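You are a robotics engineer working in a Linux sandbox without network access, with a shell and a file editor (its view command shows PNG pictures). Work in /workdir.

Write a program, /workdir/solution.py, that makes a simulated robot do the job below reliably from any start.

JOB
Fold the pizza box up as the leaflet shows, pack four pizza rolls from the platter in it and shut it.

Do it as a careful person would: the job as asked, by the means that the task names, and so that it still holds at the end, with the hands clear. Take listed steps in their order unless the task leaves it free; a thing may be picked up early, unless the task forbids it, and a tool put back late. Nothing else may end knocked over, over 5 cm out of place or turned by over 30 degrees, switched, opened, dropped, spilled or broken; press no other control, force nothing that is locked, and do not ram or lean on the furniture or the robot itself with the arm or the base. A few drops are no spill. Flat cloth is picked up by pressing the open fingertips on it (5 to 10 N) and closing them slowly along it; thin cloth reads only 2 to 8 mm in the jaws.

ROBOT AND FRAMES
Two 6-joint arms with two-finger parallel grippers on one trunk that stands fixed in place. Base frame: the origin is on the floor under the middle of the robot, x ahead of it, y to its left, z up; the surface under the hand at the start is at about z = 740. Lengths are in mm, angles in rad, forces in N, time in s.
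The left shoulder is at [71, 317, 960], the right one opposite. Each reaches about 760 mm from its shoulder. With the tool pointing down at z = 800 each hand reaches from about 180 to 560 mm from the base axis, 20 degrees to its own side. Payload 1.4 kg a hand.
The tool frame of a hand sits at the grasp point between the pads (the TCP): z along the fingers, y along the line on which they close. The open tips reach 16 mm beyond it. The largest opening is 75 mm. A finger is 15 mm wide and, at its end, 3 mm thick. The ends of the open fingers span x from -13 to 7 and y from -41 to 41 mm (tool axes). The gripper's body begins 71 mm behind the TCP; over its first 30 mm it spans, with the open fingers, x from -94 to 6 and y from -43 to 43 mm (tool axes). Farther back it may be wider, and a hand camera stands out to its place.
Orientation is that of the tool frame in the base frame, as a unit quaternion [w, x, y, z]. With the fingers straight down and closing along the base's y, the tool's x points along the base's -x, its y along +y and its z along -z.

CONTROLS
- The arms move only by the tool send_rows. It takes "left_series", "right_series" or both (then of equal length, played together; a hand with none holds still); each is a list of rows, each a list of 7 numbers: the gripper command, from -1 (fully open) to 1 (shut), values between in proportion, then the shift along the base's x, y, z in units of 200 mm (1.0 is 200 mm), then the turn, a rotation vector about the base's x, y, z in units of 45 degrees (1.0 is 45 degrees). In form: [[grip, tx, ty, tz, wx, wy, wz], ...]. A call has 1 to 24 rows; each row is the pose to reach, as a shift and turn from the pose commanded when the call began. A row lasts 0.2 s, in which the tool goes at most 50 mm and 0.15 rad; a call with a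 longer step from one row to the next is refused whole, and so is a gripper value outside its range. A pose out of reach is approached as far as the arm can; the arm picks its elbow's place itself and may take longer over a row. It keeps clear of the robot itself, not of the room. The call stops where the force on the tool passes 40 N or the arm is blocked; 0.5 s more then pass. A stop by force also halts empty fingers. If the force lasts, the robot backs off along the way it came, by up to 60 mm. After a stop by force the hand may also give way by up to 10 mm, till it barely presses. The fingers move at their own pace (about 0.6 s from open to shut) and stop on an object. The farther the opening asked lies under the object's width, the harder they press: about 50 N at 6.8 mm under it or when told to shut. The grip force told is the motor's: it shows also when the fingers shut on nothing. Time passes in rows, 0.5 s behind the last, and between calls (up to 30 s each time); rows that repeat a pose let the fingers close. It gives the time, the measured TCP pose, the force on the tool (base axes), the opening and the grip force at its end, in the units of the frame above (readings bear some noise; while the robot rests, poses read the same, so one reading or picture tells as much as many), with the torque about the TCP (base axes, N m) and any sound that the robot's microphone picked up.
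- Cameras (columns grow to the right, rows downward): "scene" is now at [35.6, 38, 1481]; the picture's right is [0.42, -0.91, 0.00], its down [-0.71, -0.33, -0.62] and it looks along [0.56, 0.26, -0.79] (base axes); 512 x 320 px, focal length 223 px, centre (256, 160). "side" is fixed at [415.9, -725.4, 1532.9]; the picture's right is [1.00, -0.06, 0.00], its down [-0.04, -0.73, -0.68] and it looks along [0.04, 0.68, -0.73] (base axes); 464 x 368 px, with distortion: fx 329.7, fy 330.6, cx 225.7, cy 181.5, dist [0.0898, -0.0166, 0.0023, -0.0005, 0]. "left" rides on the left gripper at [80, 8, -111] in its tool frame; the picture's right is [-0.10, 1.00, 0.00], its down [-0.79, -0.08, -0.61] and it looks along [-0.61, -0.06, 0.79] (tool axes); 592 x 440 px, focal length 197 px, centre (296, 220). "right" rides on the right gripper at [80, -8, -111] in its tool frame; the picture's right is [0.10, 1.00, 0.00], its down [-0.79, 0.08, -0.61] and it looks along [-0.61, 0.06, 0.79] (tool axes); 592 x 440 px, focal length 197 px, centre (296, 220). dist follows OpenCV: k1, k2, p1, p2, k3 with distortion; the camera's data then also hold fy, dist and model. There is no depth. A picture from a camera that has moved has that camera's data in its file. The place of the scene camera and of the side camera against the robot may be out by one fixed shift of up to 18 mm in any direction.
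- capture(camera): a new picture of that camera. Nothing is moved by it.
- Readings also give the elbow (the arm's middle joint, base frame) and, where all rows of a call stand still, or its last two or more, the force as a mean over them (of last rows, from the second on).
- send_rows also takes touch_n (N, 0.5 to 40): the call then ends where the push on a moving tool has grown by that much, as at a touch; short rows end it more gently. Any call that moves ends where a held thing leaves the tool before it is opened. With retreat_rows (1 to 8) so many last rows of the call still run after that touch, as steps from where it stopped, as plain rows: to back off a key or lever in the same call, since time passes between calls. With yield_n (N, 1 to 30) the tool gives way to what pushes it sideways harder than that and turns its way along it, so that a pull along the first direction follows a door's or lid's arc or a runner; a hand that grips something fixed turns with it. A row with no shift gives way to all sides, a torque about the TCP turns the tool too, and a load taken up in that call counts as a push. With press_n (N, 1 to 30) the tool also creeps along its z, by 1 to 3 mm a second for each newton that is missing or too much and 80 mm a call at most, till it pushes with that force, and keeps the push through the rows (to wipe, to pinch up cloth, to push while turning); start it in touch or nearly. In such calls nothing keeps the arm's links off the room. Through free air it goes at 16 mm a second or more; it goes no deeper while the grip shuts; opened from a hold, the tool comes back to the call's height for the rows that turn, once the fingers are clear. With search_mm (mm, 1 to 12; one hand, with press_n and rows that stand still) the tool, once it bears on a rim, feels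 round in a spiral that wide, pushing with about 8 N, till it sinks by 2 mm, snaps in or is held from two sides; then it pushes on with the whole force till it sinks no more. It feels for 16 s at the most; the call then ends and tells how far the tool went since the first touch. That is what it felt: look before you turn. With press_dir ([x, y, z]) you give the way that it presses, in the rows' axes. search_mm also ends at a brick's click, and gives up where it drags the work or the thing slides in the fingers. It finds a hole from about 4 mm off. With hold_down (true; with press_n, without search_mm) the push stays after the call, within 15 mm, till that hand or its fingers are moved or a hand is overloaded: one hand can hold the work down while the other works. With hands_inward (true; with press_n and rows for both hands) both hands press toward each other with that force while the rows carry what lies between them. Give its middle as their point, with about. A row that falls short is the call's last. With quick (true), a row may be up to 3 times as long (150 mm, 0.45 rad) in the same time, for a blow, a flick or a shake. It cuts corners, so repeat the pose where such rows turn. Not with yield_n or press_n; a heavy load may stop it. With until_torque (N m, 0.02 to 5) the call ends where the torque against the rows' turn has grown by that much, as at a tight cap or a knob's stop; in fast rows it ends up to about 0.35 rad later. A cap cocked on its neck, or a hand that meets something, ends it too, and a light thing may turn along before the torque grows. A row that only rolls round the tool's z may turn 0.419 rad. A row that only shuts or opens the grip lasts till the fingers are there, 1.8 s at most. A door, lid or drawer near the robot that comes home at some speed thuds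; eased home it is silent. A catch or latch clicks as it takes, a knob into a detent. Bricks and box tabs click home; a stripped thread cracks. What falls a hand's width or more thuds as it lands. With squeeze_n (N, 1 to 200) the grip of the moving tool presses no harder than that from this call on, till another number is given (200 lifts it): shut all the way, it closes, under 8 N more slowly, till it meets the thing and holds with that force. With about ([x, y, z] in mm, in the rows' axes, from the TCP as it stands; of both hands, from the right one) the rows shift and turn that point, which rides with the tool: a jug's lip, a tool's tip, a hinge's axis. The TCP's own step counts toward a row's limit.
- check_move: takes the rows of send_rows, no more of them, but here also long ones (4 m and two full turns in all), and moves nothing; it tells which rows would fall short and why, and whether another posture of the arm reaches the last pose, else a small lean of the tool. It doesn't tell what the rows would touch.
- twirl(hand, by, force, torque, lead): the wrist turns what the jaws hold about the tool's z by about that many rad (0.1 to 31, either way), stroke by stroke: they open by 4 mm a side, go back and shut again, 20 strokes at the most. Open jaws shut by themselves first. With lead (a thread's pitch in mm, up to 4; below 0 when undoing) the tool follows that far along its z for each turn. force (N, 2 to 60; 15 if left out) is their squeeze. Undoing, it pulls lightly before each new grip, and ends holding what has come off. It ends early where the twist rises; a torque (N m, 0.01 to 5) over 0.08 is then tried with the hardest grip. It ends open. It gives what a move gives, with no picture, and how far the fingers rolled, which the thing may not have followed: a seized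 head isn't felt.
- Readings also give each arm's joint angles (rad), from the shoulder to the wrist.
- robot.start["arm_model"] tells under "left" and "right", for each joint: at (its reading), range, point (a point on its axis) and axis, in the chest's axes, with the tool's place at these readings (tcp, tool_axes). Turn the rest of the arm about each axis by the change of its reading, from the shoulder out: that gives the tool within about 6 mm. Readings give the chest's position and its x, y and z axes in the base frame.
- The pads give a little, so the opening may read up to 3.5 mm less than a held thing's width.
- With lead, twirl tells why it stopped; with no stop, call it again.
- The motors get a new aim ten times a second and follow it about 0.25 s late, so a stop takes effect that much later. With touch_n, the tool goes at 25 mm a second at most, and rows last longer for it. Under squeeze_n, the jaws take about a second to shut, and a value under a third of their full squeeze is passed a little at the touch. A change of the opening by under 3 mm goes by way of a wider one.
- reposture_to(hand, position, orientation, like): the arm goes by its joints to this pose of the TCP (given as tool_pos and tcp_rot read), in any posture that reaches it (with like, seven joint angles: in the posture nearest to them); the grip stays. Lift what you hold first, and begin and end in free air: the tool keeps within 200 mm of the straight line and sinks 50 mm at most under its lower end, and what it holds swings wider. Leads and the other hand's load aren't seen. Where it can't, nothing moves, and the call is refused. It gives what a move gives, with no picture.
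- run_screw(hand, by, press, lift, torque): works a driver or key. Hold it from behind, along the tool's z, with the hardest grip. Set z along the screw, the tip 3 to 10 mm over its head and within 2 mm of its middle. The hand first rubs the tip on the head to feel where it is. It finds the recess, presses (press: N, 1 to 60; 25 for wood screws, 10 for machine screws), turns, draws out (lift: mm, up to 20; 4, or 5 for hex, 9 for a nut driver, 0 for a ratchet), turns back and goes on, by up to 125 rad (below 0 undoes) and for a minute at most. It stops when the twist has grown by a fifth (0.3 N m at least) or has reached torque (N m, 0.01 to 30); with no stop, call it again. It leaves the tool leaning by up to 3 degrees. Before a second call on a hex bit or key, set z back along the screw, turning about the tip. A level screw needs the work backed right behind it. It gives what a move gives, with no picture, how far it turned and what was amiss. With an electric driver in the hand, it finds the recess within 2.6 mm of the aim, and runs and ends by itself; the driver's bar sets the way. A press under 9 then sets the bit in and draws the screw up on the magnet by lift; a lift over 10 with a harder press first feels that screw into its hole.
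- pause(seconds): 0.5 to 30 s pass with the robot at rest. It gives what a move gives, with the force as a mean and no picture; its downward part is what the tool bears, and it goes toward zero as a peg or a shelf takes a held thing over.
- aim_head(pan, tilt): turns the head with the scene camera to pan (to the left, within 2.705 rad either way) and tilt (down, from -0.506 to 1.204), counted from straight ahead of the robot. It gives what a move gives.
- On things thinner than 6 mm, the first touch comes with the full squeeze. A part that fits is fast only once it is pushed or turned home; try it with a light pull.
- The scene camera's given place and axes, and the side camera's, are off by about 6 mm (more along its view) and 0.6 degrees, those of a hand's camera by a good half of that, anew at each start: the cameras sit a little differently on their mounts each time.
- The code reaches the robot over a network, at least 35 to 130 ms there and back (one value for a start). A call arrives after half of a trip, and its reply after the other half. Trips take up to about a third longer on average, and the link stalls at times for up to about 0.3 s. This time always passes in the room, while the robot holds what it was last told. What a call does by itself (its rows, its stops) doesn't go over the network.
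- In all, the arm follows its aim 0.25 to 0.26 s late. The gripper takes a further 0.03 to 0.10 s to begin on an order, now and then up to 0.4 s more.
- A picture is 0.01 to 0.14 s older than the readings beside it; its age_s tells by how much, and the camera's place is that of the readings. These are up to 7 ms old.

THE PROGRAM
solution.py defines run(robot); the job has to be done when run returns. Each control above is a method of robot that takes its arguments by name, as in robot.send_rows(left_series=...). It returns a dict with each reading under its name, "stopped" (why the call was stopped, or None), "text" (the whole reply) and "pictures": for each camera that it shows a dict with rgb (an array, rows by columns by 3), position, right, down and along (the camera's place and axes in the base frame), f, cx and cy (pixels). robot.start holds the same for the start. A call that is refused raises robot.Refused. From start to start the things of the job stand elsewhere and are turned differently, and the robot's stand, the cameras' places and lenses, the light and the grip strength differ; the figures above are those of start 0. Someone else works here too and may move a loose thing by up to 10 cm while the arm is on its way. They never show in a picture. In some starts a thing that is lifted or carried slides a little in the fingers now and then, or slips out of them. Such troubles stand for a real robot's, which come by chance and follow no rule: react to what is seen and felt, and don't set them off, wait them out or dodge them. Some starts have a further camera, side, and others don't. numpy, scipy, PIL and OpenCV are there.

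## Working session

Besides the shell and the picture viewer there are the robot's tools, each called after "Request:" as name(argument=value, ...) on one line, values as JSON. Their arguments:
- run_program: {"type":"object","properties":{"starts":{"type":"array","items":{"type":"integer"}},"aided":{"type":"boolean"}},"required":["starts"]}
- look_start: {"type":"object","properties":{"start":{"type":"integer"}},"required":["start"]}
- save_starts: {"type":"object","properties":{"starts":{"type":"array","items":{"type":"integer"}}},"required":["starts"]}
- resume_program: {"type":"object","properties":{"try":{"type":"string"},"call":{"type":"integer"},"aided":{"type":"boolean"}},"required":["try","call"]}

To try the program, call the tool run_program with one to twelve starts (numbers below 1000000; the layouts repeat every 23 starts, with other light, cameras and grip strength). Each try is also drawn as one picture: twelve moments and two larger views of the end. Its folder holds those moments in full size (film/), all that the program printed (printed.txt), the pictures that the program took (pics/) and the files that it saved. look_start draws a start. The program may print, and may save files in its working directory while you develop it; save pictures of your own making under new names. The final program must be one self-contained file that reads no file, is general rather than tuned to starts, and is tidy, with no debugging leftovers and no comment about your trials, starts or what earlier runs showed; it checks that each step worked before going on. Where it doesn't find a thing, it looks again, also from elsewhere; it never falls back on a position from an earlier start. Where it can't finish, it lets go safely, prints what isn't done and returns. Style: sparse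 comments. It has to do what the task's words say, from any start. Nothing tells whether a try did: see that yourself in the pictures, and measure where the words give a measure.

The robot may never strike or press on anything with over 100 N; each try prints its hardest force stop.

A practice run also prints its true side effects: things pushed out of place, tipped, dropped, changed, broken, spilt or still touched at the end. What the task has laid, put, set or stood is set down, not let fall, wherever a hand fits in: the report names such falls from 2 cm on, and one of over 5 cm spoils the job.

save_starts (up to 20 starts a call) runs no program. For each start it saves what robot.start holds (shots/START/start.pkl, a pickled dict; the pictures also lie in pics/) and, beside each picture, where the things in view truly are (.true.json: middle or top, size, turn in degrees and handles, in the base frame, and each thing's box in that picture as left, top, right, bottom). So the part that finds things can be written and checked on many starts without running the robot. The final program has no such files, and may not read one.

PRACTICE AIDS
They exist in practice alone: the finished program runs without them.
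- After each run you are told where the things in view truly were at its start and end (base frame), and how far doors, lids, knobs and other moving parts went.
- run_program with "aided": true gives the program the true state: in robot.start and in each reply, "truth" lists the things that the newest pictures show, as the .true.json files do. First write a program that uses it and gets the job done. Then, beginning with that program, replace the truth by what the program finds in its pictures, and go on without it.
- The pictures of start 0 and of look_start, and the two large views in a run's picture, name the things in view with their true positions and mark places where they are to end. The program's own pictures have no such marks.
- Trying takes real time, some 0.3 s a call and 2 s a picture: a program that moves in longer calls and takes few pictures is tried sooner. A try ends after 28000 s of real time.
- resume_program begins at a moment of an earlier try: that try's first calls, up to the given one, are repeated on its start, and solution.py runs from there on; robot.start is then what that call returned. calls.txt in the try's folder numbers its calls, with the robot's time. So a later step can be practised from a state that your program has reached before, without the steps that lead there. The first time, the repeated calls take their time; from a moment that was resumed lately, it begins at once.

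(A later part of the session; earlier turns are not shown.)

Request:
run_program(starts=[46,48,49,52,55,56,57,59,62,64,65,67], aided=true)

```text
start 46: the program ran to its end; ended at 872 s after 526 calls; force stops 0; side effects: pizza roll2 broken; picture: runs/075_start46/film.png
truly, at the start (base frame, mm): pizza box middle [451.0, -81.0, 741.0], turned -172.0 degrees; pizza roll middle [540.0, 298.0, 754.0], turned 57.0 degrees; pizza box inside top [451.0, -82.0, 743.0], turned -172.0 degrees; pizza roll middle [577.0, 384.0, 754.0], turned -143.0 degrees; pizza roll middle [461.0, 332.0, 754.0], turned -23.0 degrees; pizza roll middle [498.0, 418.0, 754.0], turned 137.0 degrees; pizza box right front ear middle [320.0, 26.0, 741.0], turned to -0.0 degrees (shut 90.0, open 0.0); pizza box right side middle [336.0, -96.0, 741.0], turned to 0.0 degrees (shut 90.0, open 0.0); pizza box front wall middle [435.0, 39.0, 741.0], turned to -0.0 degrees (shut 90.0, open 0.0); pizza box wall top middle [432.0, 66.0, 741.0], turned to -0.0 degrees (shut 90.0, open 0.0); platter middle [519.0, 358.0, 745.0], turned -23.0 degrees; pizza box inner wall middle [428.0, 93.0, 741.0], turned to 0.0 degrees (shut 90.0, open 0.0); pizza box right back ear middle [352.0, -215.0, 741.0], turned to 0.0 degrees (shut 90.0, open 0.0); pizza box back wall middle [467.0, -200.0, 741.0], turned to -0.0 degrees (shut 90.0, open 0.0); pizza box left front ear middle [550.0, 56.0, 741.0], turned to -0.0 degrees (shut 90.0, open 0.0); pizza box left side middle [566.0, -65.0, 741.0], turned to 0.0 degrees (shut 90.0, open 0.0)
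truly, at the end (base frame, mm): pizza box middle [379.0, -156.0, 741.0], turned 179.0 degrees; pizza roll middle [533.0, 301.0, 754.0], turned 56.0 degrees; pizza box inside top [379.0, -157.0, 743.0], turned 179.0 degrees; pizza roll middle [577.0, 384.0, 754.0], turned -143.0 degrees; pizza roll middle [461.0, 332.0, 754.0], turned -23.0 degrees; pizza roll middle [498.0, 418.0, 754.0], turned 137.0 degrees; pizza box lid flap middle [371.0, -475.0, 840.0], turned to 53.2 degrees (shut 90.0, open 0.0); pizza box right lid wing middle [287.0, -378.0, 809.0], turned to 92.8 degrees (shut 90.0, open 0.0); pizza box lid middle [373.0, -383.0, 790.0], turned to -1.1 degrees (shut 90.0, open 0.0); pizza box left lid wing middle [462.0, -382.0, 809.0], turned to 84.3 degrees (shut 90.0, open 0.0); pizza box right back ear middle [312.0, -249.0, 766.0], turned to 86.9 degrees (shut 90.0, open 0.0); pizza box back wall middle [376.0, -275.0, 750.0], turned to 21.2 degrees (shut 90.0, open 0.0); platter middle [519.0, 358.0, 745.0], turned -23.0 degrees
truly, parts that move: pizza box right front ear turns from 90 (shut) to 0 (open) degrees: -0 at the start, -17.4 to 161.1 on the way, 89.6 at the end; pizza box right side turns from 90 (shut) to 0 (open) degrees: 0 at the start, 0 to 142.4 on the way, 88.7 at the end; pizza box front wall turns from 90 (shut) to 0 (open) degrees: -0 at the start, -1.7 to 90.7 on the way, 89.5 at the end; pizza box wall top turns from 90 (shut) to 0 (open) degrees: -0 at the start, -0.1 to 98.2 on the way, 79.8 at the end; pizza box inner wall turns from 90 (shut) to 0 (open) degrees: 0 at the start, 0 to 110.5 on the way, 99.2 at the end; pizza box right back ear turns from 90 (shut) to 0 (open) degrees: 0 at the start, -17.3 to 161.7 on the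 way, 86.9 at the end; pizza box back wall turns from 90 (shut) to 0 (open) degrees: -0 at the start, -0.7 to 58.9 on the way, 21.2 at the end; pizza box left front ear turns from 90 (shut) to 0 (open) degrees: -0 at the start, -17 to 160.9 on the way, 89.6 at the end

start 48: the program ran to its end; ended at 941 s after 564 calls; force stops 0; side effects: pizza roll4 broken; picture: runs/075_start48/film.png
truly, at the start (base frame, mm): pizza box middle [414.0, -140.0, 741.0], turned -169.0 degrees; pizza roll middle [436.0, 171.0, 754.0], turned -20.0 degrees; pizza box inside top [414.0, -141.0, 743.0], turned -169.0 degrees; pizza roll middle [549.0, 230.0, 754.0], turned -140.0 degrees; pizza roll middle [468.0, 259.0, 754.0], turned 140.0 degrees; pizza roll middle [516.0, 142.0, 754.0], turned 60.0 degrees; pizza box right front ear middle [277.0, -42.0, 741.0], turned to -0.0 degrees (shut 90.0, open 0.0); pizza box right side middle [300.0, -162.0, 741.0], turned to 0.0 degrees (shut 90.0, open 0.0); pizza box front wall middle [391.0, -21.0, 741.0], turned to -0.0 degrees (shut 90.0, open 0.0); pizza box wall top middle [385.0, 6.0, 741.0], turned to -0.0 degrees (shut 90.0, open 0.0); pizza box inner wall middle [380.0, 32.0, 741.0], turned to 0.0 degrees (shut 90.0, open 0.0); platter middle [492.0, 200.0, 745.0], turned -20.0 degrees; pizza box right back ear middle [323.0, -280.0, 741.0], turned to 0.0 degrees (shut 90.0, open 0.0); pizza box left front ear middle [504.0, 3.0, 741.0], turned to -0.0 degrees (shut 90.0, open 0.0); pizza box left side middle [527.0, -118.0, 741.0], turned to 0.0 degrees (shut 90.0, open 0.0); pizza box back wall middle [437.0, -258.0, 741.0], turned to -0.0 degrees (shut 90.0, open 0.0)
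truly, at the end (base frame, mm): pizza box middle [370.0, -167.0, 741.0], turned 180.0 degrees; pizza roll middle [402.0, -198.0, 753.0], turned 13.0 degrees; pizza box inside top [370.0, -169.0, 743.0], turned 180.0 degrees; pizza roll middle [333.0, -199.0, 753.0], turned -50.0 degrees; pizza roll middle [406.0, -137.0, 753.0], turned 116.0 degrees; pizza roll middle [464.0, 259.0, 754.0], turned 140.0 degrees; pizza box lid flap middle [369.0, -467.0, 875.0], turned to 55.0 degrees (shut 90.0, open 0.0); pizza box right lid wing middle [282.0, -379.0, 829.0], turned to 91.4 degrees (shut 90.0, open 0.0); pizza box lid middle [369.0, -385.0, 811.0], turned to -1.1 degrees (shut 90.0, open 0.0); pizza box left lid wing middle [458.0, -379.0, 829.0], turned to 85.0 degrees (shut 90.0, open 0.0); pizza box right back ear middle [304.0, -261.0, 766.0], turned to 87.4 degrees (shut 90.0, open 0.0); pizza box back wall middle [369.0, -285.0, 754.0], turned to 30.4 degrees (shut 90.0, open 0.0)
truly, parts that move: pizza box right front ear turns from 90 (shut) to 0 (open) degrees: -0 at the start, -10.6 to 161.4 on the way, 89.6 at the end; pizza box right side turns from 90 (shut) to 0 (open) degrees: 0 at the start, 0 to 139.6 on the way, 89 at the end; pizza box front wall turns from 90 (shut) to 0 (open) degrees: -0 at the start, -1.9 to 91 on the way, 89.4 at the end; pizza box wall top turns from 90 (shut) to 0 (open) degrees: -0 at the start, -0.1 to 97.6 on the way, 84 at the end; pizza box inner wall turns from 90 (shut) to 0 (open) degrees: 0 at the start, 0 to 96.9 on the way, 95.1 at the end; pizza box right back ear turns from 90 (shut) to 0 (open) degrees: 0 at the start, -10.5 to 161.5 on the way, 87.4 at the end; pizza box left front ear turns from 90 (shut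) to 0 (open) degrees: -0 at the start, -10.7 to 159.3 on the way, 89.6 at the end; pizza box left side turns from 90 (shut) to 0 (open) degrees: 0 at the start, 0 to 141.1 on the way, 88.9 at the end

start 49: the program ran to its end; ended at 1471 s after 968 calls; force stops 0; side effects: pizza roll1 broken; pizza roll2 broken; pizza roll4 broken; picture: runs/075_start49/film.png
truly, at the start (base frame, mm): pizza box middle [484.0, -270.0, 741.0], turned 137.0 degrees; pizza roll middle [625.0, 213.0, 754.0], turned 44.0 degrees; pizza box inside top [483.0, -271.0, 743.0], turned 137.0 degrees; pizza roll middle [588.0, 136.0, 754.0], turned 124.0 degrees; pizza roll middle [503.0, 178.0, 754.0], turned -36.0 degrees; pizza roll middle [541.0, 255.0, 754.0], turned -116.0 degrees; pizza box right side middle [399.0, -191.0, 741.0], turned to 0.0 degrees (shut 90.0, open 0.0); pizza box right front ear middle [483.0, -102.0, 741.0], turned to -0.0 degrees (shut 90.0, open 0.0); pizza box right back ear middle [318.0, -279.0, 741.0], turned to 0.0 degrees (shut 90.0, open 0.0); pizza box front wall middle [566.0, -181.0, 741.0], turned to -0.0 degrees (shut 90.0, open 0.0); pizza box wall top middle [585.0, -161.0, 741.0], turned to -0.0 degrees (shut 90.0, open 0.0); pizza box back wall middle [402.0, -358.0, 741.0], turned to -0.0 degrees (shut 90.0, open 0.0); pizza box inner wall middle [603.0, -142.0, 741.0], turned to 0.0 degrees (shut 90.0, open 0.0); pizza box right lid wing middle [244.0, -373.0, 741.0], turned to 0.0 degrees (shut 90.0, open 0.0); pizza box lid middle [323.0, -443.0, 741.0], turned to 0.0 degrees (shut 90.0, open 0.0); pizza box left side middle [569.0, -349.0, 741.0], turned to 0.0 degrees (shut 90.0, open 0.0)
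truly, at the end (base frame, mm): pizza box middle [382.0, -160.0, 741.0], turned 180.0 degrees; pizza roll middle [345.0, -192.0, 753.0], turned -124.0 degrees; pizza box inside top [382.0, -162.0, 743.0], turned 180.0 degrees; pizza roll middle [408.0, -190.0, 753.0], turned 78.0 degrees; pizza roll middle [501.0, 271.0, 759.0], turned -111.0 degrees; pizza roll middle [410.0, -130.0, 753.0], turned 29.0 degrees; platter middle [566.0, 189.0, 745.0], turned -115.0 degrees; pizza box lid flap middle [380.0, -472.0, 855.0], turned to 53.6 degrees (shut 90.0, open 0.0); pizza box right lid wing middle [292.0, -379.0, 817.0], turned to 84.5 degrees (shut 90.0, open 0.0); pizza box lid middle [381.0, -384.0, 799.0], turned to -1.4 degrees (shut 90.0, open 0.0); pizza box left front ear middle [445.0, -67.0, 766.0], turned to 89.6 degrees (shut 90.0, open 0.0); pizza box left lid wing middle [468.0, -380.0, 817.0], turned to 91.3 degrees (shut 90.0, open 0.0); pizza box wall top middle [383.0, -66.0, 790.0], turned to 79.9 degrees (shut 90.0, open 0.0); pizza box front wall middle [383.0, -63.0, 766.0], turned to 89.5 degrees (shut 90.0, open 0.0); pizza box inner wall middle [383.0, -70.0, 767.0], turned to 99.1 degrees (shut 90.0, open 0.0); pizza box right front ear middle [320.0, -66.0, 766.0], turned to 89.6 degrees (shut 90.0, open 0.0)
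truly, parts that move: pizza box right side turns from 90 (shut) to 0 (open) degrees: 0 at the start, 0 to 136.3 on the way, 88.7 at the end; pizza box right front ear turns from 90 (shut) to 0 (open) degrees: -0 at the start, -2.5 to 160.8 on the way, 89.6 at the end; pizza box right back ear turns from 90 (shut) to 0 (open) degrees: 0 at the start, -2.7 to 161.8 on the way, 87.3 at the end; pizza box front wall turns from 90 (shut) to 0 (open) degrees: -0 at the start, -1 to 90.7 on the way, 89.5 at the end; pizza box wall top turns from 90 (shut) to 0 (open) degrees: -0 at the start, -0.2 to 98.5 on the way, 79.9 at the end; pizza box back wall turns from 90 (shut) to 0 (open) degrees: -0 at the start, -1.5 to 71 on the way, 25.1 at the end; pizza box inner wall turns from 90 (shut) to 0 (open) degrees: 0 at the start, 0 to 110.2 on the way, 99.1 at the end; pizza box right lid wing turns from 90 (shut) to 0 (open) degrees: 0 at the start, 0 to 142.3 on the way, 84.5 at the end

start 52: the program ran to its end; ended at 1691 s after 1067 calls; force stops 0; side effects: pizza roll3 broken; pizza roll was let fall 3 cm into its place; picture: runs/075_start52/film.png
truly, at the start (base frame, mm): pizza box middle [448.0, -66.0, 741.0], turned -161.0 degrees; pizza roll middle [640.0, 217.0, 754.0], turned 108.0 degrees; pizza box inside top [449.0, -68.0, 743.0], turned -161.0 degrees; pizza roll middle [596.0, 300.0, 754.0], turned -92.0 degrees; pizza roll middle [564.0, 176.0, 754.0], turned 28.0 degrees; pizza roll middle [520.0, 260.0, 754.0], turned -172.0 degrees; pizza box right front ear middle [299.0, 13.0, 741.0], turned to -0.0 degrees (shut 90.0, open 0.0); pizza box right side middle [338.0, -103.0, 741.0], turned to 0.0 degrees (shut 90.0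, open 0.0); pizza box front wall middle [409.0, 48.0, 741.0], turned to -0.0 degrees (shut 90.0, open 0.0); pizza box wall top middle [401.0, 74.0, 741.0], turned to -0.0 degrees (shut 90.0, open 0.0); pizza box inner wall middle [392.0, 100.0, 741.0], turned to 0.0 degrees (shut 90.0, open 0.0); pizza box right back ear middle [377.0, -217.0, 741.0], turned to 0.0 degrees (shut 90.0, open 0.0); pizza box back wall middle [487.0, -180.0, 741.0], turned to -0.0 degrees (shut 90.0, open 0.0); pizza box left front ear middle [518.0, 87.0, 741.0], turned to -0.0 degrees (shut 90.0, open 0.0); pizza box left side middle [558.0, -29.0, 741.0], turned to 0.0 degrees (shut 90.0, open 0.0); pizza box right lid wing middle [424.0, -327.0, 741.0], turned to 0.0 degrees (shut 90.0, open 0.0)
truly, at the end (base frame, mm): pizza box middle [362.0, -162.0, 741.0], turned -180.0 degrees; pizza roll middle [388.0, -188.0, 753.0], turned -16.0 degrees; pizza box inside top [362.0, -163.0, 743.0], turned -180.0 degrees; pizza roll middle [420.0, 247.0, 750.0], turned -179.0 degrees; pizza roll middle [642.0, 222.0, 754.0], turned 108.0 degrees; pizza roll middle [598.0, 305.0, 754.0], turned -91.0 degrees; platter middle [583.0, 244.0, 745.0], turned 29.0 degrees; pizza box lid flap middle [363.0, -482.0, 837.0], turned to 54.4 degrees (shut 90.0, open 0.0); pizza box right lid wing middle [277.0, -387.0, 807.0], turned to 94.5 degrees (shut 90.0, open 0.0); pizza box lid middle [362.0, -390.0, 788.0], turned to -1.5 degrees (shut 90.0, open 0.0); pizza box left front ear middle [424.0, -68.0, 766.0], turned to 89.6 degrees (shut 90.0, open 0.0); pizza box wall top middle [361.0, -68.0, 790.0], turned to 80.3 degrees (shut 90.0, open 0.0); pizza box front wall middle [361.0, -65.0,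 766.0], turned to 89.5 degrees (shut 90.0, open 0.0); pizza box inner wall middle [361.0, -72.0, 767.0], turned to 98.7 degrees (shut 90.0, open 0.0); pizza box right front ear middle [299.0, -69.0, 766.0], turned to 89.6 degrees (shut 90.0, open 0.0); pizza box left lid wing middle [451.0, -387.0, 807.0], turned to 85.4 degrees (shut 90.0, open 0.0)
truly, parts that move: pizza box right front ear turns from 90 (shut) to 0 (open) degrees: -0 at the start, -10 to 160.8 on the way, 89.6 at the end; pizza box right side turns from 90 (shut) to 0 (open) degrees: 0 at the start, 0 to 139.3 on the way, 88.9 at the end; pizza box front wall turns from 90 (shut) to 0 (open) degrees: -0 at the start, -3.8 to 90.7 on the way, 89.5 at the end; pizza box wall top turns from 90 (shut) to 0 (open) degrees: -0 at the start, -0.1 to 97.4 on the way, 80.3 at the end; pizza box inner wall turns from 90 (shut) to 0 (open) degrees: 0 at the start, 0 to 109.2 on the way, 98.7 at the end; pizza box right back ear turns from 90 (shut) to 0 (open) degrees: 0 at the start, -9.9 to 161.7 on the way, 87 at the end; pizza box back wall turns from 90 (shut) to 0 (open) degrees: -0 at the start, -1 to 60 on the way, 20.7 at the end; pizza box left front ear turns from 90 (shut) to 0 (open) degrees: -0 at the start, -10 to 158.4 on the way, 89.6 at the end

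start 55: the program ran to its end; ended at 1691 s after 1067 calls; force stops 0; side effects: pizza roll3 broken; pizza roll4 broken; pizza roll was let fall 2 cm into its place; picture: runs/075_start55/film.png
truly, at the start (base frame, mm): pizza box middle [496.0, -313.0, 741.0], turned -171.0 degrees; pizza roll middle [561.0, 135.0, 754.0], turned 136.0 degrees; pizza box inside top [496.0, -314.0, 743.0], turned -171.0 degrees; pizza roll middle [435.0, 116.0, 754.0], turned -144.0 degrees; pizza roll middle [513.0, 64.0, 754.0], turned 56.0 degrees; pizza roll middle [483.0, 187.0, 754.0], turned -64.0 degrees; pizza box right front ear middle [362.0, -211.0, 741.0], turned to -0.0 degrees (shut 90.0, open 0.0); pizza box inner wall middle [467.0, -140.0, 741.0], turned to 0.0 degrees (shut 90.0, open 0.0); pizza box wall top middle [472.0, -166.0, 741.0], turned to -0.0 degrees (shut 90.0, open 0.0); pizza box front wall middle [476.0, -193.0, 741.0], turned to -0.0 degrees (shut 90.0, open 0.0); pizza box right side middle [382.0, -332.0, 741.0], turned to 0.0 degrees (shut 90.0, open 0.0); pizza box left front ear middle [590.0, -173.0, 741.0], turned to -0.0 degrees (shut 90.0, open 0.0); platter middle [498.0, 125.0, 745.0], turned 56.0 degrees; pizza box right back ear middle [402.0, -450.0, 741.0], turned to 0.0 degrees (shut 90.0, open 0.0); pizza box left side middle [610.0, -294.0, 741.0], turned to 0.0 degrees (shut 90.0, open 0.0); pizza box back wall middle [516.0, -432.0, 741.0], turned to -0.0 degrees (shut 90.0, open 0.0)
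truly, at the end (base frame, mm): pizza box middle [392.0, -139.0, 741.0], turned 179.0 degrees; pizza roll middle [420.0, -173.0, 753.0], turned 8.0 degrees; pizza box inside top [392.0, -141.0, 743.0], turned 179.0 degrees; pizza roll middle [362.0, -170.0, 753.0], turned 173.0 degrees; pizza roll middle [426.0, -102.0, 753.0], turned -168.0 degrees; pizza roll middle [334.0, 51.0, 750.0], turned -79.0 degrees; pizza box right front ear middle [332.0, -44.0, 766.0], turned to 89.6 degrees (shut 90.0, open 0.0); pizza box wall top middle [395.0, -46.0, 790.0], turned to 80.6 degrees (shut 90.0, open 0.0); pizza box front wall middle [395.0, -42.0, 766.0], turned to 89.5 degrees (shut 90.0, open 0.0); pizza box inner wall middle [395.0, -50.0, 767.0], turned to 98.5 degrees (shut 90.0, open 0.0); pizza box left front ear middle [457.0, -47.0, 766.0], turned to 89.6 degrees (shut 90.0, open 0.0); pizza box right side middle [300.0, -137.0, 766.0], turned to 88.9 degrees (shut 90.0, open 0.0); platter middle [497.0, 126.0, 745.0], turned 56.0 degrees; pizza box lid flap middle [385.0, -447.0, 862.0], turned to 54.4 degrees (shut 90.0, open 0.0); pizza box left side middle [484.0, -141.0, 766.0], turned to 89.0 degrees (shut 90.0, open 0.0); pizza box right back ear middle [325.0, -232.0, 766.0], turned to 86.7 degrees (shut 90.0, open 0.0)
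truly, parts that move: pizza box right front ear turns from 90 (shut) to 0 (open) degrees: -0 at the start, -9.6 to 161.9 on the way, 89.6 at the end; pizza box inner wall turns from 90 (shut) to 0 (open) degrees: 0 at the start, 0 to 108.2 on the way, 98.5 at the end; pizza box wall top turns from 90 (shut) to 0 (open) degrees: -0 at the start, -0.1 to 96.9 on the way, 80.6 at the end; pizza box front wall turns from 90 (shut) to 0 (open) degrees: -0 at the start, -1 to 90.8 on the way, 89.5 at the end; pizza box right side turns from 90 (shut) to 0 (open) degrees: 0 at the start, 0 to 139.2 on the way, 88.9 at the end; pizza box left front ear turns from 90 (shut) to 0 (open) degrees: -0 at the start, -9.8 to 160.2 on the way, 89.6 at the end; pizza box right back ear turns from 90 (shut) to 0 (open) degrees: 0 at the start, -9.6 to 160.4 on the way, 86.7 at the end; pizza box left side turns from 90 (shut) to 0 (open) degrees: 0 at the start, 0 to 140.8 on the way, 89 at the end

start 56: the program ran to its end; ended at 358 s after 187 calls; force stops 0; side effects: none; picture: runs/075_start56/film.png
truly, at the start (base frame, mm): pizza box middle [496.0, -164.0, 741.0], turned -171.0 degrees; pizza roll middle [550.0, 125.0, 754.0], turned -42.0 degrees; pizza box inside top [496.0, -166.0, 743.0], turned -171.0 degrees; pizza roll middle [470.0, 157.0, 754.0], turned 38.0 degrees; pizza roll middle [584.0, 212.0, 754.0], turned 158.0 degrees; pizza roll middle [504.0, 244.0, 754.0], turned -122.0 degrees; pizza box right front ear middle [362.0, -62.0, 741.0], turned to -0.0 degrees (shut 90.0, open 0.0); pizza box right side middle [382.0, -183.0, 741.0], turned to 0.0 degrees (shut 90.0, open 0.0); platter middle [527.0, 185.0, 745.0], turned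 158.0 degrees; pizza box front wall middle [477.0, -45.0, 741.0], turned to -0.0 degrees (shut 90.0, open 0.0); pizza box right back ear middle [401.0, -301.0, 741.0], turned to 0.0 degrees (shut 90.0, open 0.0); pizza box inner wall middle [468.0, 9.0, 741.0], turned to 0.0 degrees (shut 90.0, open 0.0); pizza box wall top middle [472.0, -18.0, 741.0], turned to -0.0 degrees (shut 90.0, open 0.0); pizza box back wall middle [515.0, -284.0, 741.0], turned to -0.0 degrees (shut 90.0, open 0.0); pizza box left front ear middle [591.0, -25.0, 741.0], turned to -0.0 degrees (shut 90.0, open 0.0); pizza box left side middle [610.0, -146.0, 741.0], turned to 0.0 degrees (shut 90.0, open 0.0)
truly, at the end (base frame, mm): pizza box middle [228.0, -229.0, 78.0], turned -19.0 degrees; pizza roll middle [550.0, 125.0, 754.0], turned -42.0 degrees; pizza box inside top [227.0, -230.0, 76.0], turned -19.0 degrees; pizza roll middle [470.0, 157.0, 754.0], turned 38.0 degrees; pizza roll middle [584.0, 212.0, 754.0], turned 158.0 degrees; pizza roll middle [504.0, 244.0, 754.0], turned -122.0 degrees
truly, parts that move: pizza box right front ear turns from 90 (shut) to 0 (open) degrees: -0 at the start, -12.5 to 0.1 on the way, 0.1 at the end; pizza box right side turns from 90 (shut) to 0 (open) degrees: 0 at the start, 0 to 140.5 on the way, 82.3 at the end; pizza box front wall turns from 90 (shut) to 0 (open) degrees: -0 at the start, -0 to 0.9 on the way, 0.1 at the end; pizza box right back ear turns from 90 (shut) to 0 (open) degrees: 0 at the start, -12.4 to 0.2 on the way, 0.2 at the end; pizza box inner wall turns from 90 (shut) to 0 (open) degrees: 0 at the start, 0 to 0 on the way, -0 at the end; pizza box wall top turns from 90 (shut) to 0 (open) degrees: -0 at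 the start, -0 to 0.1 on the way, 0.1 at the end; pizza box back wall turns from 90 (shut) to 0 (open) degrees: -0 at the start, -0.9 to 0.1 on the way, 0 at the end; pizza box left front ear turns from 90 (shut) to 0 (open) degrees: -0 at the start, -8.1 to 0.4 on the way, -0.9 at the end

start 57: the program ran to its end; ended at 1722 s after 967 calls; force stops 1, the hardest at 40 N; side effects: none; picture: runs/075_start57/film.png
truly, at the start (base frame, mm): pizza box middle [427.0, -237.0, 741.0], turned -169.0 degrees; pizza roll middle [446.0, 126.0, 754.0], turned 17.0 degrees; pizza box inside top [427.0, -238.0, 743.0], turned -169.0 degrees; pizza roll middle [490.0, 246.0, 754.0], turned 97.0 degrees; pizza roll middle [529.0, 170.0, 754.0], turned 177.0 degrees; pizza roll middle [406.0, 203.0, 754.0], turned -63.0 degrees; pizza box right front ear middle [290.0, -139.0, 741.0], turned to -0.0 degrees (shut 90.0, open 0.0); pizza box inner wall middle [393.0, -65.0, 741.0], turned to 0.0 degrees (shut 90.0, open 0.0); pizza box wall top middle [398.0, -91.0, 741.0], turned to -0.0 degrees (shut 90.0, open 0.0); pizza box front wall middle [403.0, -118.0, 741.0], turned to -0.0 degrees (shut 90.0, open 0.0); pizza box right side middle [313.0, -259.0, 741.0], turned to 0.0 degrees (shut 90.0, open 0.0); pizza box left front ear middle [516.0, -94.0, 741.0], turned to -0.0 degrees (shut 90.0, open 0.0); pizza box left side middle [540.0, -214.0, 741.0], turned to 0.0 degrees (shut 90.0, open 0.0); pizza box right back ear middle [337.0, -377.0, 741.0], turned to 0.0 degrees (shut 90.0, open 0.0); platter middle [468.0, 186.0, 745.0], turned -63.0 degrees; pizza box back wall middle [451.0, -355.0, 741.0], turned to -0.0 degrees (shut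 90.0, open 0.0)
truly, at the end (base frame, mm): pizza box middle [364.0, -132.0, 741.0], turned 90.0 degrees; pizza roll middle [341.0, -160.0, 753.0], turned -123.0 degrees; pizza box inside top [362.0, -132.0, 743.0], turned 90.0 degrees; pizza roll middle [333.0, -95.0, 753.0], turned 179.0 degrees; pizza roll middle [405.0, -165.0, 753.0], turned 45.0 degrees; pizza roll middle [403.0, -96.0, 753.0], turned 9.0 degrees; pizza box leaflet middle [764.0, -254.0, 873.0], turned -98.0 degrees; pizza box left front ear middle [458.0, -194.0, 766.0], turned to 89.6 degrees (shut 90.0, open 0.0); pizza box wall top middle [457.0, -131.0, 790.0], turned to 82.3 degrees (shut 90.0, open 0.0); pizza box left side middle [365.0, -224.0, 766.0], turned to 89.6 degrees (shut 90.0, open 0.0); pizza box front wall middle [461.0, -131.0, 766.0], turned to 89.5 degrees (shut 90.0, open 0.0); pizza box left lid wing middle [360.0, -220.0, 767.0], turned to 87.8 degrees (shut 90.0, open 0.0); pizza box inner wall middle [454.0, -131.0, 767.0], turned to 97.6 degrees (shut 90.0, open 0.0); pizza box lid flap middle [449.0, -131.0, 763.0], turned to 84.1 degrees (shut 90.0, open 0.0); pizza box lid middle [357.0, -132.0, 786.0], turned to 94.6 degrees (shut 90.0, open 0.0); pizza box left back ear middle [271.0, -197.0, 766.0], turned to 89.5 degrees (shut 90.0, open 0.0)
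truly, parts that move: pizza box right front ear turns from 90 (shut) to 0 (open) degrees: -0 at the start, -0.7 to 161.1 on the way, 89.6 at the end; pizza box inner wall turns from 90 (shut) to 0 (open) degrees: 0 at the start, 0 to 108.4 on the way, 97.6 at the end; pizza box wall top turns from 90 (shut) to 0 (open) degrees: -0 at the start, -0.1 to 98.7 on the way, 82.3 at the end; pizza box front wall turns from 90 (shut) to 0 (open) degrees: -0 at the start, -0.5 to 90.7 on the way, 89.5 at the end; pizza box right side turns from 90 (shut) to 0 (open) degrees: 0 at the start, 0 to 134.8 on the way, 89.6 at the end; pizza box left front ear turns from 90 (shut) to 0 (open) degrees: -0 at the start, -16.5 to 161.9 on the way, 89.6 at the end; pizza box left side turns from 90 (shut) to 0 (open) degrees: 0 at the start, 0 to 143.5 on the way, 89.6 at the end; pizza box right back ear turns from 90 (shut) to 0 (open) degrees: 0 at the start, -0.7 to 161.4 on the way, 89.5 at the end

start 59: the program ran to its end; ended at 867 s after 529 calls; force stops 0; side effects: none; picture: runs/075_start59/film.png
truly, at the start (base frame, mm): pizza box middle [450.0, -240.0, 741.0], turned 159.0 degrees; pizza roll middle [552.0, 173.0, 754.0], turned -51.0 degrees; pizza box inside top [449.0, -242.0, 743.0], turned 159.0 degrees; pizza roll middle [626.0, 232.0, 754.0], turned 109.0 degrees; pizza roll middle [606.0, 106.0, 754.0], turned 29.0 degrees; pizza roll middle [680.0, 165.0, 754.0], turned -171.0 degrees; pizza box right front ear middle [385.0, -85.0, 741.0], turned to -0.0 degrees (shut 90.0, open 0.0); pizza box right side middle [341.0, -199.0, 741.0], turned to 0.0 degrees (shut 90.0, open 0.0); pizza box front wall middle [493.0, -127.0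, 741.0], turned to -0.0 degrees (shut 90.0, open 0.0); pizza box wall top middle [502.0, -102.0, 741.0], turned to -0.0 degrees (shut 90.0, open 0.0); pizza box inner wall middle [512.0, -77.0, 741.0], turned to 0.0 degrees (shut 90.0, open 0.0); pizza box right back ear middle [299.0, -312.0, 741.0], turned to 0.0 degrees (shut 90.0, open 0.0); pizza box back wall middle [407.0, -353.0, 741.0], turned to -0.0 degrees (shut 90.0, open 0.0); platter middle [616.0, 169.0, 745.0], turned -51.0 degrees; pizza box left front ear middle [601.0, -167.0, 741.0], turned to -0.0 degrees (shut 90.0, open 0.0); pizza box left side middle [558.0, -281.0, 741.0], turned to 0.0 degrees (shut 90.0, open 0.0)
truly, at the end (base frame, mm): pizza box middle [381.0, -146.0, 741.0], turned 180.0 degrees; pizza roll middle [408.0, -174.0, 753.0], turned -47.0 degrees; pizza box inside top [381.0, -148.0, 743.0], turned 180.0 degrees; pizza roll middle [344.0, -178.0, 753.0], turned -81.0 degrees; pizza roll middle [626.0, 232.0, 754.0], turned 109.0 degrees; pizza roll middle [680.0, 165.0, 754.0], turned -171.0 degrees; pizza box lid flap middle [378.0, -460.0, 850.0], turned to 54.3 degrees (shut 90.0, open 0.0); pizza box right lid wing middle [293.0, -367.0, 815.0], turned to 92.7 degrees (shut 90.0, open 0.0); pizza box lid middle [379.0, -372.0, 796.0], turned to -1.6 degrees (shut 90.0, open 0.0); pizza box left lid wing middle [468.0, -368.0, 815.0], turned to 85.6 degrees (shut 90.0, open 0.0); pizza box right back ear middle [316.0, -240.0, 766.0], turned to 87.3 degrees (shut 90.0, open 0.0); pizza box back wall middle [380.0, -265.0, 751.0], turned to 24.1 degrees (shut 90.0, open 0.0)
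truly, parts that move: pizza box right front ear turns from 90 (shut) to 0 (open) degrees: -0 at the start, -1.9 to 161.1 on the way, 89.6 at the end; pizza box right side turns from 90 (shut) to 0 (open) degrees: 0 at the start, 0 to 135.6 on the way, 89.9 at the end; pizza box front wall turns from 90 (shut) to 0 (open) degrees: -0 at the start, -0.9 to 91.3 on the way, 89.4 at the end; pizza box wall top turns from 90 (shut) to 0 (open) degrees: -0 at the start, -0.1 to 97.3 on the way, 83.7 at the end; pizza box inner wall turns from 90 (shut) to 0 (open) degrees: 0 at the start, 0 to 98.1 on the way, 95.4 at the end; pizza box right back ear turns from 90 (shut) to 0 (open) degrees: 0 at the start, -1.8 to 161.3 on the way, 87.3 at the end; pizza box back wall turns from 90 (shut) to 0 (open) degrees: -0 at the start, -2.3 to 68.7 on the way, 24.1 at the end; pizza box left front ear turns from 90 (shut) to 0 (open) degrees: -0 at the start, -11.3 to 161.2 on the way, 89.6 at the end

start 62: the program ran to its end; ended at 948 s after 598 calls; force stops 0; side effects: pizza roll3 broken; picture: runs/075_start62/film.png
truly, at the start (base frame, mm): pizza box middle [450.0, -257.0, 741.0], turned -169.0 degrees; pizza roll middle [366.0, 204.0, 754.0], turned -19.0 degrees; pizza box inside top [450.0, -259.0, 743.0], turned -169.0 degrees; pizza roll middle [383.0, 119.0, 754.0], turned -99.0 degrees; pizza roll middle [475.0, 138.0, 754.0], turned 101.0 degrees; pizza roll middle [458.0, 222.0, 754.0], turned -179.0 degrees; pizza box right front ear middle [313.0, -159.0, 741.0], turned to -0.0 degrees (shut 90.0, open 0.0); pizza box inner wall middle [417.0, -85.0, 741.0], turned to 0.0 degrees (shut 90.0, open 0.0); pizza box wall top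 middle [422.0, -112.0, 741.0], turned to -0.0 degrees (shut 90.0, open 0.0); pizza box front wall middle [427.0, -139.0, 741.0], turned to -0.0 degrees (shut 90.0, open 0.0); pizza box right side middle [336.0, -279.0, 741.0], turned to 0.0 degrees (shut 90.0, open 0.0); pizza box left front ear middle [540.0, -115.0, 741.0], turned to -0.0 degrees (shut 90.0, open 0.0); pizza box left side middle [563.0, -236.0, 741.0], turned to 0.0 degrees (shut 90.0, open 0.0); pizza box right back ear middle [359.0, -397.0, 741.0], turned to 0.0 degrees (shut 90.0, open 0.0); platter middle [420.0, 171.0, 745.0], turned 101.0 degrees; pizza box back wall middle [473.0, -376.0, 741.0], turned to -0.0 degrees (shut 90.0, open 0.0)
truly, at the end (base frame, mm): pizza box middle [368.0, -166.0, 741.0], turned 180.0 degrees; pizza roll middle [402.0, -187.0, 753.0], turned 142.0 degrees; pizza box inside top [368.0, -167.0, 743.0], turned 180.0 degrees; pizza roll middle [330.0, -195.0, 753.0], turned 57.0 degrees; pizza roll middle [401.0, -126.0, 753.0], turned -93.0 degrees; pizza roll middle [332.0, -133.0, 753.0], turned 120.0 degrees; pizza box right back ear middle [303.0, -259.0, 766.0], turned to 89.5 degrees (shut 90.0, open 0.0); pizza box back wall middle [368.0, -263.0, 766.0], turned to 89.0 degrees (shut 90.0, open 0.0)
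truly, parts that move: pizza box right front ear turns from 90 (shut) to 0 (open) degrees: -0 at the start, -2.7 to 160.8 on the way, 89.6 at the end; pizza box inner wall turns from 90 (shut) to 0 (open) degrees: 0 at the start, 0 to 110.6 on the way, 99.3 at the end; pizza box wall top turns from 90 (shut) to 0 (open) degrees: -0 at the start, -0.1 to 96.2 on the way, 79.8 at the end; pizza box front wall turns from 90 (shut) to 0 (open) degrees: -0 at the start, -1.4 to 90.7 on the way, 89.5 at the end; pizza box right side turns from 90 (shut) to 0 (open) degrees: 0 at the start, 0 to 136.4 on the way, 89.4 at the end; pizza box left front ear turns from 90 (shut) to 0 (open) degrees: -0 at the start, -12.1 to 161.1 on the way, 89.6 at the end; pizza box left side turns from 90 (shut) to 0 (open) degrees: 0 at the start, 0 to 141.8 on the way, 89.4 at the end; pizza box right back ear turns from 90 (shut) to 0 (open) degrees: 0 at the start, -2.8 to 161.9 on the way, 89.5 at the end

start 64: the program ran to its end; ended at 792 s after 473 calls; force stops 0; side effects: none; picture: runs/075_start64/film.png
truly, at the start (base frame, mm): pizza box middle [503.0, -91.0, 741.0], turned 166.0 degrees; pizza roll middle [556.0, 337.0, 754.0], turned -138.0 degrees; pizza box inside top [503.0, -93.0, 743.0], turned 166.0 degrees; pizza roll middle [498.0, 263.0, 754.0], turned 22.0 degrees; pizza roll middle [566.0, 210.0, 754.0], turned -58.0 degrees; pizza roll middle [624.0, 284.0, 754.0], turned 142.0 degrees; pizza box right side middle [391.0, -64.0, 741.0], turned to 0.0 degrees (shut 90.0, open 0.0); pizza box right back ear middle [362.0, -181.0, 741.0], turned to 0.0 degrees (shut 90.0, open 0.0); pizza box right front ear middle [420.0, 55.0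, 741.0], turned to -0.0 degrees (shut 90.0, open 0.0); pizza box back wall middle [474.0, -209.0, 741.0], turned to -0.0 degrees (shut 90.0, open 0.0); pizza box right lid wing middle [343.0, -299.0, 741.0], turned to 0.0 degrees (shut 90.0, open 0.0); pizza box front wall middle [532.0, 26.0, 741.0], turned to -0.0 degrees (shut 90.0, open 0.0); pizza box wall top middle [539.0, 52.0, 741.0], turned to -0.0 degrees (shut 90.0, open 0.0); pizza box inner wall middle [545.0, 79.0, 741.0], turned to 0.0 degrees (shut 90.0, open 0.0); pizza box lid middle [447.0, -321.0, 741.0], turned to 0.0 degrees (shut 90.0, open 0.0); pizza box left side middle [616.0, -119.0, 741.0], turned to 0.0 degrees (shut 90.0, open 0.0)
truly, at the end (base frame, mm): pizza box middle [396.0, -147.0, 741.0], turned -180.0 degrees; pizza roll middle [413.0, -172.0, 753.0], turned -105.0 degrees; pizza box inside top [396.0, -148.0, 743.0], turned -180.0 degrees; pizza roll middle [499.0, 263.0, 754.0], turned 22.0 degrees; pizza roll middle [625.0, 284.0, 754.0], turned 142.0 degrees; pizza roll middle [557.0, 337.0, 754.0], turned -138.0 degrees; pizza box lid flap middle [396.0, -448.0, 872.0], turned to 54.3 degrees (shut 90.0, open 0.0); pizza box right lid wing middle [311.0, -360.0, 827.0], turned to 94.2 degrees (shut 90.0, open 0.0); pizza box lid middle [396.0, -366.0, 809.0], turned to -1.2 degrees (shut 90.0, open 0.0); pizza box left lid wing middle [485.0, -359.0, 827.0], turned to 85.1 degrees (shut 90.0, open 0.0); pizza box right back ear middle [331.0, -241.0, 766.0], turned to 87.2 degrees (shut 90.0, open 0.0); pizza box back wall middle [396.0, -264.0, 753.0], turned to 29.6 degrees (shut 90.0, open 0.0)
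truly, parts that move: pizza box right side turns from 90 (shut) to 0 (open) degrees: 0 at the start, 0 to 135.6 on the way, 89.1 at the end; pizza box right back ear turns from 90 (shut) to 0 (open) degrees: 0 at the start, -1.7 to 161.5 on the way, 87.2 at the end; pizza box right front ear turns from 90 (shut) to 0 (open) degrees: -0 at the start, -1.7 to 161.4 on the way, 89.6 at the end; pizza box back wall turns from 90 (shut) to 0 (open) degrees: -0 at the start, -0.8 to 83.8 on the way, 29.6 at the end; pizza box right lid wing turns from 90 (shut) to 0 (open) degrees: 0 at the start, 0 to 158.4 on the way, 94.2 at the end; pizza box front wall turns from 90 (shut) to 0 (open) degrees: -0 at the start, -1.9 to 90.9 on the way, 89.5 at the end; pizza box wall top turns from 90 (shut) to 0 (open) degrees: -0 at the start, -0.1 to 97.6 on the way, 79.8 at the end; pizza box inner wall turns from 90 (shut) to 0 (open) degrees: 0 at the start, 0 to 109.3 on the way, 99.2 at the end

start 65: the program ran to its end; ended at 812 s after 462 calls; force stops 1, the hardest at 40 N; side effects: none; picture: runs/075_start65/film.png
truly, at the start (base frame, mm): pizza box middle [418.0, -198.0, 741.0], turned -147.0 degrees; pizza roll middle [524.0, 163.0, 754.0], turned 146.0 degrees; pizza box inside top [419.0, -200.0, 743.0], turned -147.0 degrees; pizza roll middle [453.0, 211.0, 754.0], turned -134.0 degrees; pizza roll middle [400.0, 132.0, 754.0], turned 26.0 degrees; pizza roll middle [472.0, 85.0, 754.0], turned -54.0 degrees; pizza box front wall middle [352.0, -97.0, 741.0], turned to -0.0 degrees (shut 90.0, open 0.0); pizza box wall top middle [338.0, -74.0, 741.0], turned to -0.0 degrees (shut 90.0, open 0.0); pizza box inner wall middle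 [323.0, -52.0, 741.0], turned to 0.0 degrees (shut 90.0, open 0.0); pizza box right front ear middle [255.0, -159.0, 741.0], turned to -0.0 degrees (shut 90.0, open 0.0); platter middle [462.0, 148.0, 745.0], turned 146.0 degrees; pizza box right side middle [321.0, -261.0, 741.0], turned to 0.0 degrees (shut 90.0, open 0.0); pizza box left front ear middle [448.0, -33.0, 741.0], turned to -0.0 degrees (shut 90.0, open 0.0); pizza box left side middle [515.0, -135.0, 741.0], turned to 0.0 degrees (shut 90.0, open 0.0); pizza box back wall middle [484.0, -300.0, 741.0], turned to -0.0 degrees (shut 90.0, open 0.0); pizza box right back ear middle [387.0, -362.0, 741.0], turned to 0.0 degrees (shut 90.0, open 0.0)
truly, at the end (base frame, mm): pizza box middle [339.0, -166.0, 741.0], turned 180.0 degrees; pizza roll middle [370.0, -196.0, 753.0], turned -84.0 degrees; pizza box inside top [339.0, -168.0, 743.0], turned 180.0 degrees; pizza roll middle [453.0, 211.0, 754.0], turned -134.0 degrees; pizza roll middle [400.0, 132.0, 754.0], turned 26.0 degrees; pizza roll middle [524.0, 163.0, 754.0], turned 146.0 degrees; pizza box lid flap middle [339.0, -462.0, 880.0], turned to 54.8 degrees (shut 90.0, open 0.0); pizza box right lid wing middle [253.0, -375.0, 831.0], turned to 93.6 degrees (shut 90.0, open 0.0); pizza box lid middle [339.0, -382.0, 814.0], turned to -1.0 degrees (shut 90.0, open 0.0); pizza box left lid wing middle [428.0, -376.0, 831.0], turned to 85.3 degrees (shut 90.0, open 0.0); pizza box right back ear middle [274.0, -260.0, 766.0], turned to 87.3 degrees (shut 90.0, open 0.0); pizza box back wall middle [339.0, -283.0, 754.0], turned to 31.7 degrees (shut 90.0, open 0.0)
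truly, parts that move: pizza box front wall turns from 90 (shut) to 0 (open) degrees: -0 at the start, -0.9 to 90.7 on the way, 89.5 at the end; pizza box wall top turns from 90 (shut) to 0 (open) degrees: -0 at the start, -0.1 to 96.4 on the way, 79.8 at the end; pizza box inner wall turns from 90 (shut) to 0 (open) degrees: 0 at the start, 0 to 109.2 on the way, 99.2 at the end; pizza box right front ear turns from 90 (shut) to 0 (open) degrees: -0 at the start, -9.3 to 161 on the way, 89.6 at the end; pizza box right side turns from 90 (shut) to 0 (open) degrees: 0 at the start, 0 to 139 on the way, 89.4 at the end; pizza box left front ear turns from 90 (shut) to 0 (open) degrees: -0 at the start, -10.1 to 161.2 on the way, 89.6 at the end; pizza box left side turns from 90 (shut) to 0 (open) degrees: 0 at the start, 0 to 140.9 on the way, 89.4 at the end; pizza box back wall turns from 90 (shut) to 0 (open) degrees: -0 at the start, -1.2 to 86.1 on the way, 31.7 at the end

start 67: the program ran to its end; ended at 1047 s after 633 calls; force stops 0; side effects: pizza roll1 broken; pizza roll4 broken; picture: runs/075_start67/film.png
truly, at the start (base frame, mm): pizza box middle [479.0, -295.0, 741.0], turned -174.0 degrees; pizza roll middle [611.0, 99.0, 754.0], turned 51.0 degrees; pizza box inside top [480.0, -297.0, 743.0], turned -174.0 degrees; pizza roll middle [666.0, 165.0, 754.0], turned 131.0 degrees; pizza roll middle [538.0, 158.0, 754.0], turned -149.0 degrees; pizza roll middle [593.0, 225.0, 754.0], turned -69.0 degrees; pizza box right front ear middle [352.0, -185.0, 741.0], turned to -0.0 degrees (shut 90.0, open 0.0); pizza box right side middle [364.0, -306.0, 741.0], turned to 0.0 degrees (shut 90.0, open 0.0); pizza box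 front wall middle [468.0, -175.0, 741.0], turned to -0.0 degrees (shut 90.0, open 0.0); pizza box wall top middle [465.0, -148.0, 741.0], turned to -0.0 degrees (shut 90.0, open 0.0); pizza box inner wall middle [462.0, -121.0, 741.0], turned to 0.0 degrees (shut 90.0, open 0.0); pizza box left front ear middle [582.0, -162.0, 741.0], turned to -0.0 degrees (shut 90.0, open 0.0); pizza box right back ear middle [376.0, -426.0, 741.0], turned to 0.0 degrees (shut 90.0, open 0.0); pizza box left side middle [594.0, -284.0, 741.0], turned to 0.0 degrees (shut 90.0, open 0.0); pizza box back wall middle [491.0, -415.0, 741.0], turned to -0.0 degrees (shut 90.0, open 0.0); pizza box left back ear middle [606.0, -403.0, 741.0], turned to 0.0 degrees (shut 90.0, open 0.0)
truly, at the end (base frame, mm): pizza box middle [381.0, -167.0, 741.0], turned 180.0 degrees; pizza roll middle [418.0, -199.0, 753.0], turned -6.0 degrees; pizza box inside top [381.0, -169.0, 743.0], turned 180.0 degrees; pizza roll middle [337.0, -192.0, 753.0], turned 166.0 degrees; pizza roll middle [413.0, -120.0, 753.0], turned 57.0 degrees; pizza roll middle [343.0, -137.0, 753.0], turned -54.0 degrees; pizza box right back ear middle [316.0, -260.0, 766.0], turned to 89.6 degrees (shut 90.0, open 0.0); pizza box back wall middle [380.0, -264.0, 766.0], turned to 90.0 degrees (shut 90.0, open 0.0); pizza box left back ear middle [445.0, -261.0, 766.0], turned to 89.6 degrees (shut 90.0, open 0.0)
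truly, parts that move: pizza box right front ear turns from 90 (shut) to 0 (open) degrees: -0 at the start, -2.5 to 161.3 on the way, 89.6 at the end; pizza box right side turns from 90 (shut) to 0 (open) degrees: 0 at the start, 0 to 136.3 on the way, 89.4 at the end; pizza box front wall turns from 90 (shut) to 0 (open) degrees: -0 at the start, -1.8 to 90.7 on the way, 89.5 at the end; pizza box wall top turns from 90 (shut) to 0 (open) degrees: -0 at the start, -0.1 to 97.4 on the way, 81.3 at the end; pizza box inner wall turns from 90 (shut) to 0 (open) degrees: 0 at the start, 0 to 109.8 on the way, 97.7 at the end; pizza box left front ear turns from 90 (shut) to 0 (open) degrees: -0 at the start, -11.7 to 159.2 on the way, 89.6 at the end; pizza box right back ear turns from 90 (shut) to 0 (open) degrees: 0 at the start, -2.7 to 160.8 on the way, 89.6 at the end; pizza box left side turns from 90 (shut) to 0 (open) degrees: 0 at the start, 0 to 141.6 on the way, 89.4 at the end
```

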